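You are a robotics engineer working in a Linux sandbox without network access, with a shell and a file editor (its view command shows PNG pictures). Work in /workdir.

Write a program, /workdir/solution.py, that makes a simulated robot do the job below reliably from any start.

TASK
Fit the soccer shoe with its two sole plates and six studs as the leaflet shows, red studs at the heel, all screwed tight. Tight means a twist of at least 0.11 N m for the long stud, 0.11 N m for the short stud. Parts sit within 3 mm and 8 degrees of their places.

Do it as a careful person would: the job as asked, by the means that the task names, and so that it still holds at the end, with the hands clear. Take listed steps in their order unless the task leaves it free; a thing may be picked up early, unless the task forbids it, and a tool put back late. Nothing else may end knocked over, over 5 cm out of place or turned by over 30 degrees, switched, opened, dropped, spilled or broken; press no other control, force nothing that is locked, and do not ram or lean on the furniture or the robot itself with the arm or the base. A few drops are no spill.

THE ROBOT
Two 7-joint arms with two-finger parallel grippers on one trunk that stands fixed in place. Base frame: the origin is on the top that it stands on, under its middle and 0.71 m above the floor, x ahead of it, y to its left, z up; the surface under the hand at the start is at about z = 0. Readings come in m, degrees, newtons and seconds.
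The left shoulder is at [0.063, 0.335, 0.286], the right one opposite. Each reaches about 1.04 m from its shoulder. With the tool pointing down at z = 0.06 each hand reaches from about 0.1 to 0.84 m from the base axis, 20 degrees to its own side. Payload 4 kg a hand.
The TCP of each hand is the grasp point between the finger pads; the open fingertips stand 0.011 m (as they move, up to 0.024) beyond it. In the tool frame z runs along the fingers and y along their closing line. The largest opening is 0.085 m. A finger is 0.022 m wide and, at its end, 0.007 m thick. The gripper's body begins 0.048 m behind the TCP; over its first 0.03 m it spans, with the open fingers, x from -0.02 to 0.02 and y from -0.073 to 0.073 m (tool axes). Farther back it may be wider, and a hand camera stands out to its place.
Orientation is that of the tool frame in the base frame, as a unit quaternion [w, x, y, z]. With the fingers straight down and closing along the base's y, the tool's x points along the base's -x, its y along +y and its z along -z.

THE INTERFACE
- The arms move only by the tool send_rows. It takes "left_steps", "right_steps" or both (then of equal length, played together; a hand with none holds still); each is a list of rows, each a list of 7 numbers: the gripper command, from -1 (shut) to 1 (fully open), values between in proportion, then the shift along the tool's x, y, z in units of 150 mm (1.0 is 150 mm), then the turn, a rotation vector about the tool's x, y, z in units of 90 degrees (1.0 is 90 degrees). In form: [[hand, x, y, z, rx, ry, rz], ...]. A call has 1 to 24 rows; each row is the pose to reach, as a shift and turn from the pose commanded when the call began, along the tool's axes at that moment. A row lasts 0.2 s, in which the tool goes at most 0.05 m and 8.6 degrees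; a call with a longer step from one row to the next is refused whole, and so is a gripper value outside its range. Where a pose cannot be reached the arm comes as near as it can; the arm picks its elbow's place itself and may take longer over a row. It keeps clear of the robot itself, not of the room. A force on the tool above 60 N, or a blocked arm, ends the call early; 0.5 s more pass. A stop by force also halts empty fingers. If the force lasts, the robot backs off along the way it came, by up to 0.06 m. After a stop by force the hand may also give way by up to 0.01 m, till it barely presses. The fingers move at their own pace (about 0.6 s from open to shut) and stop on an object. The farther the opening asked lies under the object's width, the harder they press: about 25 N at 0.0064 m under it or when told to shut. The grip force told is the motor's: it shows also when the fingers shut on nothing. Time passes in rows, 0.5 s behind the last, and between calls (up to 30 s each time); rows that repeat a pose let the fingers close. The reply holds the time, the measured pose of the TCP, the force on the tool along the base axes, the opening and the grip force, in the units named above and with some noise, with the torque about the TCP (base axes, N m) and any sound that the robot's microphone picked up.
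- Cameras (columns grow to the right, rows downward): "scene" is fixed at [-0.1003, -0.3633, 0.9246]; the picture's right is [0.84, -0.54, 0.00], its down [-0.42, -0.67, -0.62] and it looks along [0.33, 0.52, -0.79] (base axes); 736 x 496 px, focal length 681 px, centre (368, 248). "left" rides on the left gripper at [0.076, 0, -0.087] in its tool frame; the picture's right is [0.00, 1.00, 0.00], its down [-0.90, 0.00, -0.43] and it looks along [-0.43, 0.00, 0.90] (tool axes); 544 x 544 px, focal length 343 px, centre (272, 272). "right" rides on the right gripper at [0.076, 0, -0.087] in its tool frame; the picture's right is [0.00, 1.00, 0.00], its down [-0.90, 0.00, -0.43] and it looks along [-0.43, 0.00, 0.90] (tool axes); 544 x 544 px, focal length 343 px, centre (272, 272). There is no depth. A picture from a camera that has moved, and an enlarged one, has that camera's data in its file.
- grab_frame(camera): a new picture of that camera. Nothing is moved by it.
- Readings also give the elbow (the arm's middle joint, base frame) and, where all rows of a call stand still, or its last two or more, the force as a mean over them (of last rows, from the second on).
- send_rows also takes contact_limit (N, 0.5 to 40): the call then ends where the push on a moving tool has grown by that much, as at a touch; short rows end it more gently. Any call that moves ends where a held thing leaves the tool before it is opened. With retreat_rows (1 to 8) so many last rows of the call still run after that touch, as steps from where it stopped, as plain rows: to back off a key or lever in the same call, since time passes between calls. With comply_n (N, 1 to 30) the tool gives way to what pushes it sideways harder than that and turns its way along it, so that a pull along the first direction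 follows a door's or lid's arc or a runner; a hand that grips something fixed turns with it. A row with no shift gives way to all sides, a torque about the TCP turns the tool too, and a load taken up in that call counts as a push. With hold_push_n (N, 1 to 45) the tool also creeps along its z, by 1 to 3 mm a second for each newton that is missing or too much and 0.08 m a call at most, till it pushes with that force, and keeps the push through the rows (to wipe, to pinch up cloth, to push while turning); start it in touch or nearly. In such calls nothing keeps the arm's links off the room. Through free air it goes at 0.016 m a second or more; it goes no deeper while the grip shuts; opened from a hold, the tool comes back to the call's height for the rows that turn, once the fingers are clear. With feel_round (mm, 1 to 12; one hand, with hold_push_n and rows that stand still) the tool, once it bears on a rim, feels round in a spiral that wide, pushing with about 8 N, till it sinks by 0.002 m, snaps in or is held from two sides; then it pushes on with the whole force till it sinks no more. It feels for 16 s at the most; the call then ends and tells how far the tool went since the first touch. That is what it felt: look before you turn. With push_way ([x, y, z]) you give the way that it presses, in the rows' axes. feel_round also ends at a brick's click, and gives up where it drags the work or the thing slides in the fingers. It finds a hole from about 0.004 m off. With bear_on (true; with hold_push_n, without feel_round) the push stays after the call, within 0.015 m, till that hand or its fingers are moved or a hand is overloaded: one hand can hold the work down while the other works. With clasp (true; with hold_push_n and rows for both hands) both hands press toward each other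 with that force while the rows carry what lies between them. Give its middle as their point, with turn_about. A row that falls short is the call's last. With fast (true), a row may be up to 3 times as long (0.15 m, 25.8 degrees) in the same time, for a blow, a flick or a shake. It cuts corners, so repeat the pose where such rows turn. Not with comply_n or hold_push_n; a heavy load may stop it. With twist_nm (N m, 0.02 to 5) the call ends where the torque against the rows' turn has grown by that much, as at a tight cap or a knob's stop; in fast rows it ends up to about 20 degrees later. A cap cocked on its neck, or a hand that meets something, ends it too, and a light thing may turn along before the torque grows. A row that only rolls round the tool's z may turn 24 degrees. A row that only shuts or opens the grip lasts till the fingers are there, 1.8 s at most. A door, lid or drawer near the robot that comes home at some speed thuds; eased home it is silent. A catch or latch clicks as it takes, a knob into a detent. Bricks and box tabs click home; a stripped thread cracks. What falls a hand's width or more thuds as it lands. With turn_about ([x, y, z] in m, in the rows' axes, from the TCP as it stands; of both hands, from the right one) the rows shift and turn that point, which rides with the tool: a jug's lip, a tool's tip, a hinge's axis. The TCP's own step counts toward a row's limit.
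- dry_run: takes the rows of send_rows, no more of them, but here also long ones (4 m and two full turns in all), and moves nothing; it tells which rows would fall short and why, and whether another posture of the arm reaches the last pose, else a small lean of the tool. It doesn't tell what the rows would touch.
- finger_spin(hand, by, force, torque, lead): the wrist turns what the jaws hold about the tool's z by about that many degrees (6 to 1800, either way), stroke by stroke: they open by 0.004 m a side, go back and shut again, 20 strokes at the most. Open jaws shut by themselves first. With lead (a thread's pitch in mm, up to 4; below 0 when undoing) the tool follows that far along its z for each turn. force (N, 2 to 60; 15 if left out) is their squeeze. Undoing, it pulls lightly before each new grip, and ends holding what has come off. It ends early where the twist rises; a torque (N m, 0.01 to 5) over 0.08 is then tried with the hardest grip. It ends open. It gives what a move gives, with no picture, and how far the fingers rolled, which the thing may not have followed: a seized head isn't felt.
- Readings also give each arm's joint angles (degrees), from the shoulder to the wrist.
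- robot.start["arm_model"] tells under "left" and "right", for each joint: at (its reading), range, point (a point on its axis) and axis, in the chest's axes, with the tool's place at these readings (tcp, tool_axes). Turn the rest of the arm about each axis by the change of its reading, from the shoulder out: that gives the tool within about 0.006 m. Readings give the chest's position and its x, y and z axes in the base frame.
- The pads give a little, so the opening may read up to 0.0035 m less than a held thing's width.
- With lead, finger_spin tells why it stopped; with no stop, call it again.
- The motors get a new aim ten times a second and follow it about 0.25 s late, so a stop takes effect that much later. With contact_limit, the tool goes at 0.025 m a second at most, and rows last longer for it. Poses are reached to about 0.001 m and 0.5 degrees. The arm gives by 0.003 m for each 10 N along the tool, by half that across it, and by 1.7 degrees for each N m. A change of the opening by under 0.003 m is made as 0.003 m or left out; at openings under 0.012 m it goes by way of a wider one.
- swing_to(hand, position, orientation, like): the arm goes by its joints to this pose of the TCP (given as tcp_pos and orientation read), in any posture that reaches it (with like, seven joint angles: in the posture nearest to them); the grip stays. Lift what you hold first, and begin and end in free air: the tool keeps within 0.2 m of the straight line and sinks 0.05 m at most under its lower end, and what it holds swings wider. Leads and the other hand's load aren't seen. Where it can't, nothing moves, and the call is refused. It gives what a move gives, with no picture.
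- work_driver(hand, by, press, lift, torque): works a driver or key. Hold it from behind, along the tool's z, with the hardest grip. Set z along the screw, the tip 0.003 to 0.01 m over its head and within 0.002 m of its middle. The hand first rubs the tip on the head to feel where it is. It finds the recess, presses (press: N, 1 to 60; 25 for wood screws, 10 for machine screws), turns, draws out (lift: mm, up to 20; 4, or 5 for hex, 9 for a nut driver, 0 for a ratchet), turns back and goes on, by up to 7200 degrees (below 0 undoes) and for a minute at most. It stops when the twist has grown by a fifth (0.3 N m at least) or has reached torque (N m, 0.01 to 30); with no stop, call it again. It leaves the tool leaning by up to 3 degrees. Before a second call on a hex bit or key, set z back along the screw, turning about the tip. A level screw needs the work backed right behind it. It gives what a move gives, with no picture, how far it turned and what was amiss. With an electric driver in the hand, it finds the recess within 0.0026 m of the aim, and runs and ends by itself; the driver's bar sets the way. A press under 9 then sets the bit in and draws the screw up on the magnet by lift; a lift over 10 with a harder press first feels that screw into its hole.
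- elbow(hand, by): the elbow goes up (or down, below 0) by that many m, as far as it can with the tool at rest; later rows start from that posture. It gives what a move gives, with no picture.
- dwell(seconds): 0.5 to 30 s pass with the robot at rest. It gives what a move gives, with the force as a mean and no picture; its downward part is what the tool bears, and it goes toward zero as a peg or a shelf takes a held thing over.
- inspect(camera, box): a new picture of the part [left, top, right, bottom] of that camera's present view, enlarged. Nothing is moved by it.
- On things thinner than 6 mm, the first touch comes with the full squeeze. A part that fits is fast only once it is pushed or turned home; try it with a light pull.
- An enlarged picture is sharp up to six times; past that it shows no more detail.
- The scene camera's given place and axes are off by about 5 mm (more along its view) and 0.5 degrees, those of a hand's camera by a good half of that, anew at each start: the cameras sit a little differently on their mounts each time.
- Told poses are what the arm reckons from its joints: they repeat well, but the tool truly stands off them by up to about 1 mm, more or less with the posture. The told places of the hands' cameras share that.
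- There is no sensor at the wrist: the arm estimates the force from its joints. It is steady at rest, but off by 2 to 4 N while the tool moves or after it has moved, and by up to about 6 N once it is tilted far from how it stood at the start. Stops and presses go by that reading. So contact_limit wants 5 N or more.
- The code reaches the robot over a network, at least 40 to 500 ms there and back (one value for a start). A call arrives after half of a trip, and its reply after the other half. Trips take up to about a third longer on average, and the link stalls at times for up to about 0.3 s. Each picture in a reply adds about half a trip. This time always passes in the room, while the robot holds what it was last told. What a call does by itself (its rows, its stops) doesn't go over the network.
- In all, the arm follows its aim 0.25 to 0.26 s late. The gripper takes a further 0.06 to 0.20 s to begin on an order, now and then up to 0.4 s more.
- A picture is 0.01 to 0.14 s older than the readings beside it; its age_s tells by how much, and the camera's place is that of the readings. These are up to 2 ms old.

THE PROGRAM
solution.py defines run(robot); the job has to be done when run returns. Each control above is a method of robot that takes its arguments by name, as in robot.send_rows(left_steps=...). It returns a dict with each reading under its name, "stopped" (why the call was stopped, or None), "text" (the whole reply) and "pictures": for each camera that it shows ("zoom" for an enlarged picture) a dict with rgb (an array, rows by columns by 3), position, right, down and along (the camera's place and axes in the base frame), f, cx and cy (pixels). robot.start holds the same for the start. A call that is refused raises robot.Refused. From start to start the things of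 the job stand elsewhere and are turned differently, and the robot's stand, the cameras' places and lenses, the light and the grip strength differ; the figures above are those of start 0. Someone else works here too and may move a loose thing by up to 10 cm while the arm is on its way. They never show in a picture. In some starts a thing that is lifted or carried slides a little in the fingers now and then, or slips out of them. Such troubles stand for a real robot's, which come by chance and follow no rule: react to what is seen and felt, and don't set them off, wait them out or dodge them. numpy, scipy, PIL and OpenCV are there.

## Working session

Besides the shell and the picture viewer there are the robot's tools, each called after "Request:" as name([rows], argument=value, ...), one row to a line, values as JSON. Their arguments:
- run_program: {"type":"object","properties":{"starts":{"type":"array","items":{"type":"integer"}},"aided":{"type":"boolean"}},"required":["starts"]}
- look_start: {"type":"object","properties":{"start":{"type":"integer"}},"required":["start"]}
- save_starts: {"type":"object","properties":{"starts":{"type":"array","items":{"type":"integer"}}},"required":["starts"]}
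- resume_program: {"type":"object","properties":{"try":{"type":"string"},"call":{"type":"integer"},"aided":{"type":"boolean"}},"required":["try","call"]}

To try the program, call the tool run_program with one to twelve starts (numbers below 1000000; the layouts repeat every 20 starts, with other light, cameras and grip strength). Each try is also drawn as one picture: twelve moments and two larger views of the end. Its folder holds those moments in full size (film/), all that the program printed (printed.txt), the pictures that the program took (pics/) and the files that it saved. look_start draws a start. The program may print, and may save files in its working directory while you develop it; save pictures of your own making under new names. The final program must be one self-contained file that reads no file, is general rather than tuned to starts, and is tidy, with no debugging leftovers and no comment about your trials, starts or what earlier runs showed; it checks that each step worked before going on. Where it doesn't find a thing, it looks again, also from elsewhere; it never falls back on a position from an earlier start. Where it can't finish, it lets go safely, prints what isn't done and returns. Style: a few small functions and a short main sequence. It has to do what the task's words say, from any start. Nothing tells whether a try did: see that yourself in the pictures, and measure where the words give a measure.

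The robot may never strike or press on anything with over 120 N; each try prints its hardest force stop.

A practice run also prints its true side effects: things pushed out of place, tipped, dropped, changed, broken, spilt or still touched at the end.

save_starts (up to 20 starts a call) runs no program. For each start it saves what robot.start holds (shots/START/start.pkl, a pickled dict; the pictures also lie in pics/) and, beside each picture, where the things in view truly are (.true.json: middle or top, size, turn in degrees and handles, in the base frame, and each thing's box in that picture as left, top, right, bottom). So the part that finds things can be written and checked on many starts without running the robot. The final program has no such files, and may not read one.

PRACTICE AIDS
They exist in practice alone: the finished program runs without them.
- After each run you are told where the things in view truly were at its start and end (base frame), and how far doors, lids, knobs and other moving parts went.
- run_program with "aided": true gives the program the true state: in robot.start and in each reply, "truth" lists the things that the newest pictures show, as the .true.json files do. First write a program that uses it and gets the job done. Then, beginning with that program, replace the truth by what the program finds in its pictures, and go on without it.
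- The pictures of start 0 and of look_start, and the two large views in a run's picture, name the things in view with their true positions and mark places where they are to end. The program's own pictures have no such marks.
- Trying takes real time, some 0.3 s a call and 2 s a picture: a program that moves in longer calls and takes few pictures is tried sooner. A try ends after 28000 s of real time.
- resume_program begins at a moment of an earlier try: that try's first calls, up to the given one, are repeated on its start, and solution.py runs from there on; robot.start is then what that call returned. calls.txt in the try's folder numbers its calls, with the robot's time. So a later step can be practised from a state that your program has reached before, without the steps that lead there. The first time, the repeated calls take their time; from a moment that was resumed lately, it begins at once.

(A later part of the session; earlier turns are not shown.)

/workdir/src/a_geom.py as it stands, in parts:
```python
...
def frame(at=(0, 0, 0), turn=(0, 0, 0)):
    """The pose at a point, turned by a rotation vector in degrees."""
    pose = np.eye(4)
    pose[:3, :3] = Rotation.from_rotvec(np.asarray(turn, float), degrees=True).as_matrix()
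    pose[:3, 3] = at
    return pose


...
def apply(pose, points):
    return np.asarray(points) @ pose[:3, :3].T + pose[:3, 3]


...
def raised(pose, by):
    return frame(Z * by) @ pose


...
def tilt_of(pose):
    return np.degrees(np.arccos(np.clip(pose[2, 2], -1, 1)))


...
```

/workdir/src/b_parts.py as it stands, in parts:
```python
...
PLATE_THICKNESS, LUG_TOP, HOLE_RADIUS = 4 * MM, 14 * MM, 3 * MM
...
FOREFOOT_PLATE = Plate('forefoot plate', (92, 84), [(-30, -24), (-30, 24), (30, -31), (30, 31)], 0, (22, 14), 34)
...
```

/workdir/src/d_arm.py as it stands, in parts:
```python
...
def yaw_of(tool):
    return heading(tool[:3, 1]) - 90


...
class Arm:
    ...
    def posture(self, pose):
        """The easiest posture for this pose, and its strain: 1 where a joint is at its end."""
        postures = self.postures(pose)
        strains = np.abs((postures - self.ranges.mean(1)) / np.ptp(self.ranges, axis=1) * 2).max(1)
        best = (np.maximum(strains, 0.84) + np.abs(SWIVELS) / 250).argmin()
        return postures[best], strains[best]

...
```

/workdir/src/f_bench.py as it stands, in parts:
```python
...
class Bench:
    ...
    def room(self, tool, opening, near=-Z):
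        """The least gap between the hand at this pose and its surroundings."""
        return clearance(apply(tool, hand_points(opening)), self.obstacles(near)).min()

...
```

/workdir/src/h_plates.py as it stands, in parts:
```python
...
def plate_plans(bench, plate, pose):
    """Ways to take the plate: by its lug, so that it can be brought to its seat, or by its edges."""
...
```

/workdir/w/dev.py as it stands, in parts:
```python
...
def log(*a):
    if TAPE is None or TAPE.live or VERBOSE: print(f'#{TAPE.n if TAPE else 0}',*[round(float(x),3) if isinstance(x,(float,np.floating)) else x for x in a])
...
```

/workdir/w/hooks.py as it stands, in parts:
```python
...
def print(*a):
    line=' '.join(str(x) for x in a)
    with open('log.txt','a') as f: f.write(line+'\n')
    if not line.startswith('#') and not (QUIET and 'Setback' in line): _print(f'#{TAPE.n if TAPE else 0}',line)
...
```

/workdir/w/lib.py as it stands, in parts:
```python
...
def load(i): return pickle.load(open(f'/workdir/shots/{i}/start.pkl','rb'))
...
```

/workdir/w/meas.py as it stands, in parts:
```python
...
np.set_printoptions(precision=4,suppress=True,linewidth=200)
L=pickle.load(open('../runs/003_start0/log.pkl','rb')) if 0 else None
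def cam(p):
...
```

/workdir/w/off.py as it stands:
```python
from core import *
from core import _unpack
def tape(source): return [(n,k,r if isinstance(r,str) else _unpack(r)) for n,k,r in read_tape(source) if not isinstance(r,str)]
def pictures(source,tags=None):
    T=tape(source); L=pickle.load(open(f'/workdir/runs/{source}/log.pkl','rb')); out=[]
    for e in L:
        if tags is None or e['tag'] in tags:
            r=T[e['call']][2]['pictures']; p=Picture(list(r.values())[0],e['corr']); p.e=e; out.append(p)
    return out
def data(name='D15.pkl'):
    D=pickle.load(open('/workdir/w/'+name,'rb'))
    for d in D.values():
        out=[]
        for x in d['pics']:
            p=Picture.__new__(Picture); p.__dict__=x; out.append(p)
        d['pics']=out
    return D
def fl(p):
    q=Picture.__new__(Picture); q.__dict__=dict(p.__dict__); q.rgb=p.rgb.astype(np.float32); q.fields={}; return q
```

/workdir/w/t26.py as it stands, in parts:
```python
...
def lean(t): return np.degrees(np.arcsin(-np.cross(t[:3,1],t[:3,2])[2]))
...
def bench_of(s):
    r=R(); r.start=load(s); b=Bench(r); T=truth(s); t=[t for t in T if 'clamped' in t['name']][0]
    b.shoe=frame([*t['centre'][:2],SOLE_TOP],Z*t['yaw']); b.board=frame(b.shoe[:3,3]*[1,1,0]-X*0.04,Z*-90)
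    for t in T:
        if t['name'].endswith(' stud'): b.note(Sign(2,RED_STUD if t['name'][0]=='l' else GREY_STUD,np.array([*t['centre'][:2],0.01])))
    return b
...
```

Request:
run_program(starts=[0,15,8,4,11,17], aided=true)

```text
start 0: the program ran to its end; ended at 924 s after 419 calls; force stops 0; side effects: none; picture: runs/026_start0/film.png
truly, at the start (base frame, m): heel plate middle [0.353, 0.33, 0.013], turned -14.0 degrees; clamped soccer shoe middle [0.342, 0.1, 0.086], turned -90.0 degrees; forefoot plate middle [0.305, -0.126, 0.013], turned -81.0 degrees; long stud middle [0.194, 0.204, 0.016], turned -115.0 degrees; long stud middle [0.125, -0.017, 0.01], turned 16.0 degrees; short stud middle [0.241, 0.239, 0.013], turned 10.0 degrees; short stud middle [0.179, 0.133, 0.013], turned -53.0 degrees; short stud middle [0.161, 0.063, 0.007], turned 4.0 degrees; short stud middle [0.221, -0.083, 0.013], turned -177.0 degrees; front short carton flap middle [0.525, -0.171, 0.145], turned to -0.0 degrees (shut 0.0, open 160.0); stud leaflet middle [0.561, 0.347, 0.264], turned -89.0 degrees; left long carton flap middle [0.678, -0.097, 0.15], turned to 0.0 degrees (shut 0.0, open 160.0); cream work board middle [0.302, 0.1, 0.003], turned -90.0 degrees; packing tape middle [0.681, -0.163, 0.147], its own corners [[0.457, -0.138, 0.106], [0.461, -0.21, 0.106], [0.905, -0.189, 0.106], [0.901, -0.117, 0.106]], 90% lying open; Tempo Run packing slip middle [0.693, -0.163, 0.126], its own corners [[0.556, -0.274, 0.126], [0.835, -0.267, 0.127], [0.83, -0.051, 0.127], [0.551, -0.059, 0.126]], 100% lying open; right long carton flap middle [0.684, -0.23, 0.15], turned to 0.0 degrees (shut 0.0, open 160.0)
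truly, at the end (base frame, m): heel plate middle [0.342, 0.198, 0.163], turned -90.0 degrees; clamped soccer shoe middle [0.342, 0.1, 0.086], turned -90.0 degrees; forefoot plate middle [0.341, 0.066, 0.163], turned -90.0 degrees; long stud middle [0.194, 0.204, 0.016], turned -115.0 degrees; long stud middle [0.125, -0.017, 0.01], turned 16.0 degrees; short stud middle [0.238, 0.231, 0.013], turned 9.0 degrees; short stud middle [0.179, 0.133, 0.013], turned -53.0 degrees; short stud middle [0.161, 0.063, 0.007], turned 4.0 degrees; short stud middle [0.221, -0.083, 0.013], turned -177.0 degrees; cream work board middle [0.302, 0.1, 0.003], turned -90.0 degrees; stud leaflet middle [0.561, 0.347, 0.264], turned -89.0 degrees; shoe box lid middle [0.627, 0.337, 0.125], turned to -0.0 degrees (shut 0.0, open 165.0); red t-shirt middle [0.224, 0.779, 0.04], its own corners (two of the hem, then the upper outer ends) [[0.305, 0.734, 0.006], [0.137, 0.709, 0.016], [0.16, 0.766, 0.005], [0.26, 0.779, 0.005]], the middle of its top edge [0.137, 0.839, 0.01], 19% lying open; shoe box middle [0.627, 0.352, 0.064], turned -87.0 degrees; front short carton flap middle [0.525, -0.171, 0.145], turned to -0.0 degrees (shut 0.0, open 160.0)
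truly, parts that move: front short carton flap turns from 0 (shut) to 160 (open) degrees: -0 at the start, -0 to -0 on the way, -0 at the end; left long carton flap turns from 0 (shut) to 160 (open) degrees: 0 at the start, 0 to 0 on the way, 0 at the end; right long carton flap turns from 0 (shut) to 160 (open) degrees: 0 at the start, 0 to 0 on the way, 0 at the end; shoe box lid turns from 0 (shut) to 165 (open) degrees: -0 at the start, -0 to -0 on the way, -0 at the end
#245 OK forefoot plate
#417 OK heel plate

start 15: the program ran to its end; ended at 1939 s after 871 calls; force stops 0; side effects: none; picture: runs/026_start15/film.png
truly, at the start (base frame, m): heel plate middle [0.296, 0.237, 0.013], turned -45.0 degrees; clamped soccer shoe middle [0.292, 0.0, 0.086], turned -90.0 degrees; forefoot plate middle [0.263, -0.237, 0.013], turned -179.0 degrees; long stud middle [0.118, 0.068, 0.012], turned 18.0 degrees; long stud middle [0.192, -0.124, 0.016], turned 6.0 degrees; short stud middle [0.193, 0.187, 0.013], turned 96.0 degrees; short stud middle [0.186, 0.016, 0.013], turned 37.0 degrees; short stud middle [0.144, -0.055, 0.013], turned -55.0 degrees; short stud middle [0.111, -0.169, 0.007], turned -102.0 degrees; front short carton flap middle [0.475, -0.271, 0.145], turned to -0.0 degrees (shut 0.0, open 160.0); packing tape middle [0.631, -0.263, 0.147], its own corners [[0.407, -0.238, 0.106], [0.411, -0.31, 0.106], [0.855, -0.289, 0.106], [0.851, -0.217, 0.106]], 90% lying open; right long carton flap middle [0.634, -0.33, 0.15], turned to 0.0 degrees (shut 0.0, open 160.0); left long carton flap middle [0.628, -0.197, 0.15], turned to 0.0 degrees (shut 0.0, open 160.0); stud leaflet middle [0.544, 0.257, 0.264], turned -92.0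 degrees; Tempo Run packing slip middle [0.643, -0.263, 0.126], its own corners [[0.506, -0.374, 0.126], [0.785, -0.367, 0.127], [0.78, -0.151, 0.127], [0.501, -0.158, 0.126]], 100% lying open; shipping carton middle [0.631, -0.263, 0.074], turned -87.0 degrees
truly, at the end (base frame, m): heel plate middle [0.292, 0.098, 0.163], turned -91.0 degrees; clamped soccer shoe middle [0.292, 0.0, 0.086], turned -90.0 degrees; forefoot plate middle [0.304, -0.144, 0.013], turned -133.0 degrees; long stud middle [0.118, 0.068, 0.012], turned 22.0 degrees; long stud middle [0.192, -0.124, 0.016], turned 6.0 degrees; short stud middle [0.193, 0.187, 0.013], turned 96.0 degrees; short stud middle [0.186, 0.016, 0.013], turned 38.0 degrees; short stud middle [0.144, -0.055, 0.013], turned -55.0 degrees; short stud middle [0.111, -0.169, 0.007], turned -102.0 degrees; front short carton flap middle [0.475, -0.271, 0.145], turned to -0.0 degrees (shut 0.0, open 160.0); left long carton flap middle [0.628, -0.197, 0.15], turned to 0.0 degrees (shut 0.0, open 160.0); packing tape middle [0.631, -0.263, 0.147], its own corners [[0.407, -0.238, 0.106], [0.411, -0.31, 0.106], [0.855, -0.289, 0.106], [0.851, -0.217, 0.106]], 90% lying open; right long carton flap middle [0.634, -0.33, 0.15], turned to 0.0 degrees (shut 0.0, open 160.0); cream work board middle [0.252, 0.0, 0.003], turned -90.0 degrees; red t-shirt middle [0.173, 0.679, 0.04], its own corners (two of the hem, then the upper outer ends) [[0.255, 0.634, 0.006], [0.087, 0.61, 0.016], [0.11, 0.666, 0.005], [0.21, 0.679, 0.005]], the middle of its top edge [0.087, 0.739, 0.01], 19% lying open; shipping carton middle [0.631, -0.263, 0.074], turned -87.0 degrees
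truly, parts that move: front short carton flap turns from 0 (shut) to 160 (open) degrees: -0 at the start, -0 to -0 on the way, -0 at the end; right long carton flap turns from 0 (shut) to 160 (open) degrees: 0 at the start, 0 to 0 on the way, 0 at the end; left long carton flap turns from 0 (shut) to 160 (open) degrees: 0 at the start, 0 to 0 on the way, 0 at the end; shoe box lid turns from 0 (shut) to 165 (open) degrees: -0 at the start, -0 to -0 on the way, -0 at the end
#192 OK heel plate
#860 FAILED forefoot plate 3

start 8: the program ran to its end; ended at 1971 s after 907 calls; force stops 11, the hardest at 98 N; side effects: none; picture: runs/026_start8/film.png
truly, at the start (base frame, m): heel plate middle [0.382, 0.232, 0.013], turned 110.0 degrees; clamped soccer shoe middle [0.342, 0.0, 0.086], turned -90.0 degrees; forefoot plate middle [0.337, -0.212, 0.013], turned -90.0 degrees; long stud middle [0.247, 0.077, 0.016], turned 76.0 degrees; long stud middle [0.154, -0.017, 0.008], turned 85.0 degrees; short stud middle [0.21, 0.142, 0.013], turned -78.0 degrees; short stud middle [0.195, 0.02, 0.013], turned 124.0 degrees; short stud middle [0.23, -0.067, 0.013], turned 22.0 degrees; short stud middle [0.202, -0.182, 0.013], turned 140.0 degrees; front short carton flap middle [0.525, -0.271, 0.145], turned to -0.0 degrees (shut 0.0, open 160.0); stud leaflet middle [0.591, 0.247, 0.264], turned -90.0 degrees; left long carton flap middle [0.678, -0.197, 0.15], turned to 0.0 degrees (shut 0.0, open 160.0); packing tape middle [0.681, -0.263, 0.147], its own corners [[0.457, -0.238, 0.106], [0.461, -0.31, 0.106], [0.905, -0.289, 0.106], [0.901, -0.217, 0.106]], 90% lying open; right long carton flap middle [0.684, -0.33, 0.15], turned to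 0.0 degrees (shut 0.0, open 160.0); Tempo Run packing slip middle [0.693, -0.263, 0.126], its own corners [[0.556, -0.374, 0.126], [0.835, -0.367, 0.127], [0.83, -0.151, 0.127], [0.551, -0.159, 0.126]], 100% lying open; shipping carton middle [0.681, -0.263, 0.074], turned -87.0 degrees
truly, at the end (base frame, m): heel plate middle [0.344, 0.1, 0.163], turned -86.0 degrees; clamped soccer shoe middle [0.352, 0.001, 0.086], turned -86.0 degrees; forefoot plate middle [0.304, -0.115, 0.014], turned 40.0 degrees; long stud middle [0.248, 0.081, 0.016], turned 77.0 degrees; long stud middle [0.154, -0.017, 0.008], turned 85.0 degrees; short stud middle [0.213, 0.144, 0.013], turned -79.0 degrees; short stud middle [0.196, 0.024, 0.013], turned 124.0 degrees; short stud middle [0.232, -0.063, 0.013], turned 22.0 degrees; short stud middle [0.204, -0.178, 0.013], turned 140.0 degrees; cream work board middle [0.303, 0.004, 0.003], turned -90.0 degrees; stud leaflet middle [0.591, 0.247, 0.264], turned -90.0 degrees; shoe box lid middle [0.657, 0.237, 0.125], turned to -0.0 degrees (shut 0.0, open 165.0); shoe box middle [0.656, 0.251, 0.064], turned -88.0 degrees; left long carton flap middle [0.678, -0.197, 0.15], turned to 0.0 degrees (shut 0.0, open 160.0)
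truly, parts that move: front short carton flap turns from 0 (shut) to 160 (open) degrees: -0 at the start, -0 to -0 on the way, -0 at the end; left long carton flap turns from 0 (shut) to 160 (open) degrees: 0 at the start, 0 to 0 on the way, 0 at the end; right long carton flap turns from 0 (shut) to 160 (open) degrees: 0 at the start, 0 to 0 on the way, 0 at the end; shoe box lid turns from 0 (shut) to 165 (open) degrees: -0 at the start, -0 to -0 on the way, -0 at the end
#597 FAILED forefoot plate 3
#899 OK heel plate

start 4: the program ran to its end; ended at 1502 s after 711 calls; force stops 0; side effects: none; picture: runs/026_start4/film.png
truly, at the start (base frame, m): heel plate middle [0.384, 0.328, 0.013], turned -9.0 degrees; clamped soccer shoe middle [0.342, 0.1, 0.086], turned -90.0 degrees; forefoot plate middle [0.336, -0.138, 0.013], turned 40.0 degrees; long stud middle [0.244, 0.164, 0.016], turned 25.0 degrees; long stud middle [0.141, -0.033, 0.01], turned -156.0 degrees; short stud middle [0.239, 0.276, 0.013], turned 85.0 degrees; short stud middle [0.213, 0.118, 0.013], turned -70.0 degrees; short stud middle [0.166, 0.064, 0.007], turned 150.0 degrees; short stud middle [0.232, -0.05, 0.013], turned -90.0 degrees; stud leaflet middle [0.582, 0.355, 0.264], turned -91.0 degrees; front short carton flap middle [0.525, -0.171, 0.145], turned to -0.0 degrees (shut 0.0, open 160.0); shoe box lid middle [0.648, 0.343, 0.125], turned to -0.0 degrees (shut 0.0, open 165.0); left long carton flap middle [0.678, -0.097, 0.15], turned to 0.0 degrees (shut 0.0, open 160.0); cream work board middle [0.302, 0.1, 0.003], turned -90.0 degrees; packing tape middle [0.681, -0.163, 0.147], its own corners [[0.457, -0.138, 0.106], [0.461, -0.21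, 0.106], [0.905, -0.189, 0.106], [0.901, -0.117, 0.106]], 90% lying open; shoe box middle [0.647, 0.358, 0.064], turned -89.0 degrees
truly, at the end (base frame, m): heel plate middle [0.342, 0.197, 0.163], turned -90.0 degrees; clamped soccer shoe middle [0.342, 0.1, 0.086], turned -90.0 degrees; forefoot plate middle [0.341, 0.065, 0.163], turned -90.0 degrees; long stud middle [0.244, 0.164, 0.016], turned 25.0 degrees; long stud middle [0.141, -0.033, 0.01], turned -156.0 degrees; short stud middle [0.239, 0.276, 0.013], turned 85.0 degrees; short stud middle [0.203, 0.114, 0.013], turned -70.0 degrees; short stud middle [0.166, 0.064, 0.007], turned 150.0 degrees; short stud middle [0.232, -0.05, 0.013], turned -90.0 degrees; cream work board middle [0.302, 0.1, 0.003], turned -90.0 degrees; front short carton flap middle [0.525, -0.171, 0.145], turned to -0.0 degrees (shut 0.0, open 160.0); stud leaflet middle [0.582, 0.355, 0.264], turned -91.0 degrees; left long carton flap middle [0.678, -0.097, 0.15], turned to 0.0 degrees (shut 0.0, open 160.0); packing tape middle [0.681, -0.163, 0.147], its own corners [[0.457, -0.138, 0.106], [0.461, -0.21, 0.106], [0.905, -0.189, 0.106], [0.901, -0.117, 0.106]], 90% lying open; shoe box lid middle [0.648, 0.343, 0.125], turned to -0.0 degrees (shut 0.0, open 165.0)
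truly, parts that move: front short carton flap turns from 0 (shut) to 160 (open) degrees: -0 at the start, -0 to -0 on the way, -0 at the end; shoe box lid turns from 0 (shut) to 165 (open) degrees: -0 at the start, -0 to -0 on the way, -0 at the end; left long carton flap turns from 0 (shut) to 160 (open) degrees: 0 at the start, 0 to 0 on the way, 0 at the end; right long carton flap turns from 0 (shut) to 160 (open) degrees: 0 at the start, 0 to 0 on the way, 0 at the end
#439 OK heel plate
#704 OK forefoot plate

start 11: the program ran to its end; ended at 3669 s after 1579 calls; force stops 0; side effects: none; picture: runs/026_start11/film.png
truly, at the start (base frame, m): heel plate middle [0.343, 0.237, 0.013], turned -93.0 degrees; clamped soccer shoe middle [0.357, 0.023, 0.086], turned 90.0 degrees; forefoot plate middle [0.319, -0.189, 0.013], turned -93.0 degrees; long stud middle [0.183, 0.14, 0.016], turned 10.0 degrees; long stud middle [0.17, -0.004, 0.016], turned 118.0 degrees; short stud middle [0.186, 0.192, 0.013], turned 34.0 degrees; short stud middle [0.218, 0.086, 0.013], turned -82.0 degrees; short stud middle [0.164, 0.049, 0.01], turned 62.0 degrees; short stud middle [0.178, -0.113, 0.013], turned 103.0 degrees; front short carton flap middle [0.525, -0.221, 0.145], turned to -0.0 degrees (shut 0.0, open 160.0); stud leaflet middle [0.597, 0.304, 0.264], turned -92.0 degrees; left long carton flap middle [0.678, -0.147, 0.15], turned to 0.0 degrees (shut 0.0, open 160.0); packing tape middle [0.681, -0.213, 0.147], its own corners [[0.457, -0.188, 0.106], [0.461, -0.26, 0.106], [0.905, -0.239, 0.106], [0.901, -0.167, 0.106]], 90% lying open; Tempo Run packing slip middle [0.693, -0.213, 0.126], its own corners [[0.556, -0.324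, 0.126], [0.835, -0.317, 0.127], [0.83, -0.101, 0.127], [0.551, -0.109, 0.126]], 100% lying open; right long carton flap middle [0.684, -0.28, 0.15], turned to 0.0 degrees (shut 0.0, open 160.0); shoe box lid middle [0.663, 0.291, 0.125], turned to -0.0 degrees (shut 0.0, open 165.0)
truly, at the end (base frame, m): heel plate middle [0.358, -0.075, 0.163], turned 89.0 degrees; clamped soccer shoe middle [0.357, 0.023, 0.086], turned 90.0 degrees; forefoot plate middle [0.274, 0.326, 0.007], turned -29.0 degrees; long stud middle [0.183, 0.14, 0.016], turned 10.0 degrees; long stud middle [0.17, -0.004, 0.016], turned 118.0 degrees; short stud middle [0.186, 0.192, 0.013], turned 34.0 degrees; short stud middle [0.218, 0.086, 0.013], turned -82.0 degrees; short stud middle [0.164, 0.049, 0.01], turned 62.0 degrees; short stud middle [0.178, -0.113, 0.013], turned 103.0 degrees; front short carton flap middle [0.525, -0.221, 0.145], turned to -0.0 degrees (shut 0.0, open 160.0); cream work board middle [0.296, 0.024, 0.003], turned -93.0 degrees; left long carton flap middle [0.678, -0.147, 0.15], turned to 0.0 degrees (shut 0.0, open 160.0); packing tape middle [0.681, -0.213, 0.147], its own corners [[0.457, -0.188, 0.106], [0.461, -0.26, 0.106], [0.905, -0.239, 0.106], [0.901, -0.167, 0.106]], 90% lying open; right long carton flap middle [0.684, -0.28, 0.15], turned to 0.0 degrees (shut 0.0, open 160.0); shipping carton middle [0.681, -0.213, 0.074], turned -87.0 degrees; stud leaflet middle [0.597, 0.304, 0.264], turned -92.0 degrees
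truly, parts that move: front short carton flap turns from 0 (shut) to 160 (open) degrees: -0 at the start, -0 to -0 on the way, -0 at the end; left long carton flap turns from 0 (shut) to 160 (open) degrees: 0 at the start, 0 to 0 on the way, 0 at the end; right long carton flap turns from 0 (shut) to 160 (open) degrees: 0 at the start, 0 to 0 on the way, 0 at the end; shoe box lid turns from 0 (shut) to 165 (open) degrees: -0 at the start, -0 to -0 on the way, -0 at the end
#1068 FAILED forefoot plate 2
#1572 OK heel plate

start 17: the program ran to its end; ended at 1079 s after 516 calls; force stops 0; side effects: none; picture: runs/026_start17/film.png
truly, at the start (base frame, m): heel plate middle [0.361, 0.243, 0.013], turned -90.0 degrees; clamped soccer shoe middle [0.342, 0.0, 0.086], turned -90.0 degrees; forefoot plate middle [0.337, -0.212, 0.013], turned -90.0 degrees; long stud middle [0.167, 0.096, 0.012], turned 60.0 degrees; long stud middle [0.232, -0.09, 0.016], turned -90.0 degrees; short stud middle [0.205, 0.203, 0.013], turned 18.0 degrees; short stud middle [0.184, 0.019, 0.013], turned 172.0 degrees; short stud middle [0.178, -0.064, 0.013], turned -165.0 degrees; short stud middle [0.219, -0.126, 0.013], turned 159.0 degrees; stud leaflet middle [0.57, 0.254, 0.264], turned -95.0 degrees; front short carton flap middle [0.525, -0.271, 0.145], turned to -0.0 degrees (shut 0.0, open 160.0); shoe box lid middle [0.635, 0.238, 0.125], turned to -0.0 degrees (shut 0.0, open 165.0); cream work board middle [0.302, 0.0, 0.003], turned -90.0 degrees; left long carton flap middle [0.678, -0.197, 0.15], turned to 0.0 degrees (shut 0.0, open 160.0); packing tape middle [0.681, -0.263, 0.147], its own corners [[0.457, -0.238, 0.106], [0.461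, -0.31, 0.106], [0.905, -0.289, 0.106], [0.901, -0.217, 0.106]], 90% lying open
truly, at the end (base frame, m): heel plate middle [0.343, 0.098, 0.163], turned -90.0 degrees; clamped soccer shoe middle [0.342, 0.0, 0.086], turned -90.0 degrees; forefoot plate middle [0.342, -0.033, 0.163], turned -90.0 degrees; long stud middle [0.167, 0.096, 0.012], turned 59.0 degrees; long stud middle [0.232, -0.09, 0.016], turned -90.0 degrees; short stud middle [0.205, 0.203, 0.013], turned 18.0 degrees; short stud middle [0.184, 0.019, 0.013], turned 172.0 degrees; short stud middle [0.178, -0.064, 0.013], turned -165.0 degrees; short stud middle [0.217, -0.132, 0.013], turned 148.0 degrees; cream work board middle [0.302, 0.0, 0.003], turned -90.0 degrees; red t-shirt middle [0.224, 0.679, 0.04], its own corners (two of the hem, then the upper outer ends) [[0.305, 0.634, 0.006], [0.137, 0.609, 0.016], [0.16, 0.666, 0.005], [0.26, 0.679, 0.005]], the middle of its top edge [0.137, 0.739, 0.01], 19% lying open; shoe box lid middle [0.635, 0.238, 0.125], turned to -0.0 degrees (shut 0.0, open 165.0); shoe box middle [0.636, 0.253, 0.064], turned -92.0 degrees; front short carton flap middle [0.525, -0.271, 0.145], turned to -0.0 degrees (shut 0.0, open 160.0); left long carton flap middle [0.678, -0.197, 0.15], turned to 0.0 degrees (shut 0.0, open 160.0)
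truly, parts that move: front short carton flap turns from 0 (shut) to 160 (open) degrees: -0 at the start, -0 to -0 on the way, -0 at the end; shoe box lid turns from 0 (shut) to 165 (open) degrees: -0 at the start, -0 to -0 on the way, -0 at the end; left long carton flap turns from 0 (shut) to 160 (open) degrees: 0 at the start, 0 to 0 on the way, 0 at the end; right long carton flap turns from 0 (shut) to 160 (open) degrees: 0 at the start, 0 to 0 on the way, 0 at the end
#304 OK forefoot plate
#513 OK heel plate
```

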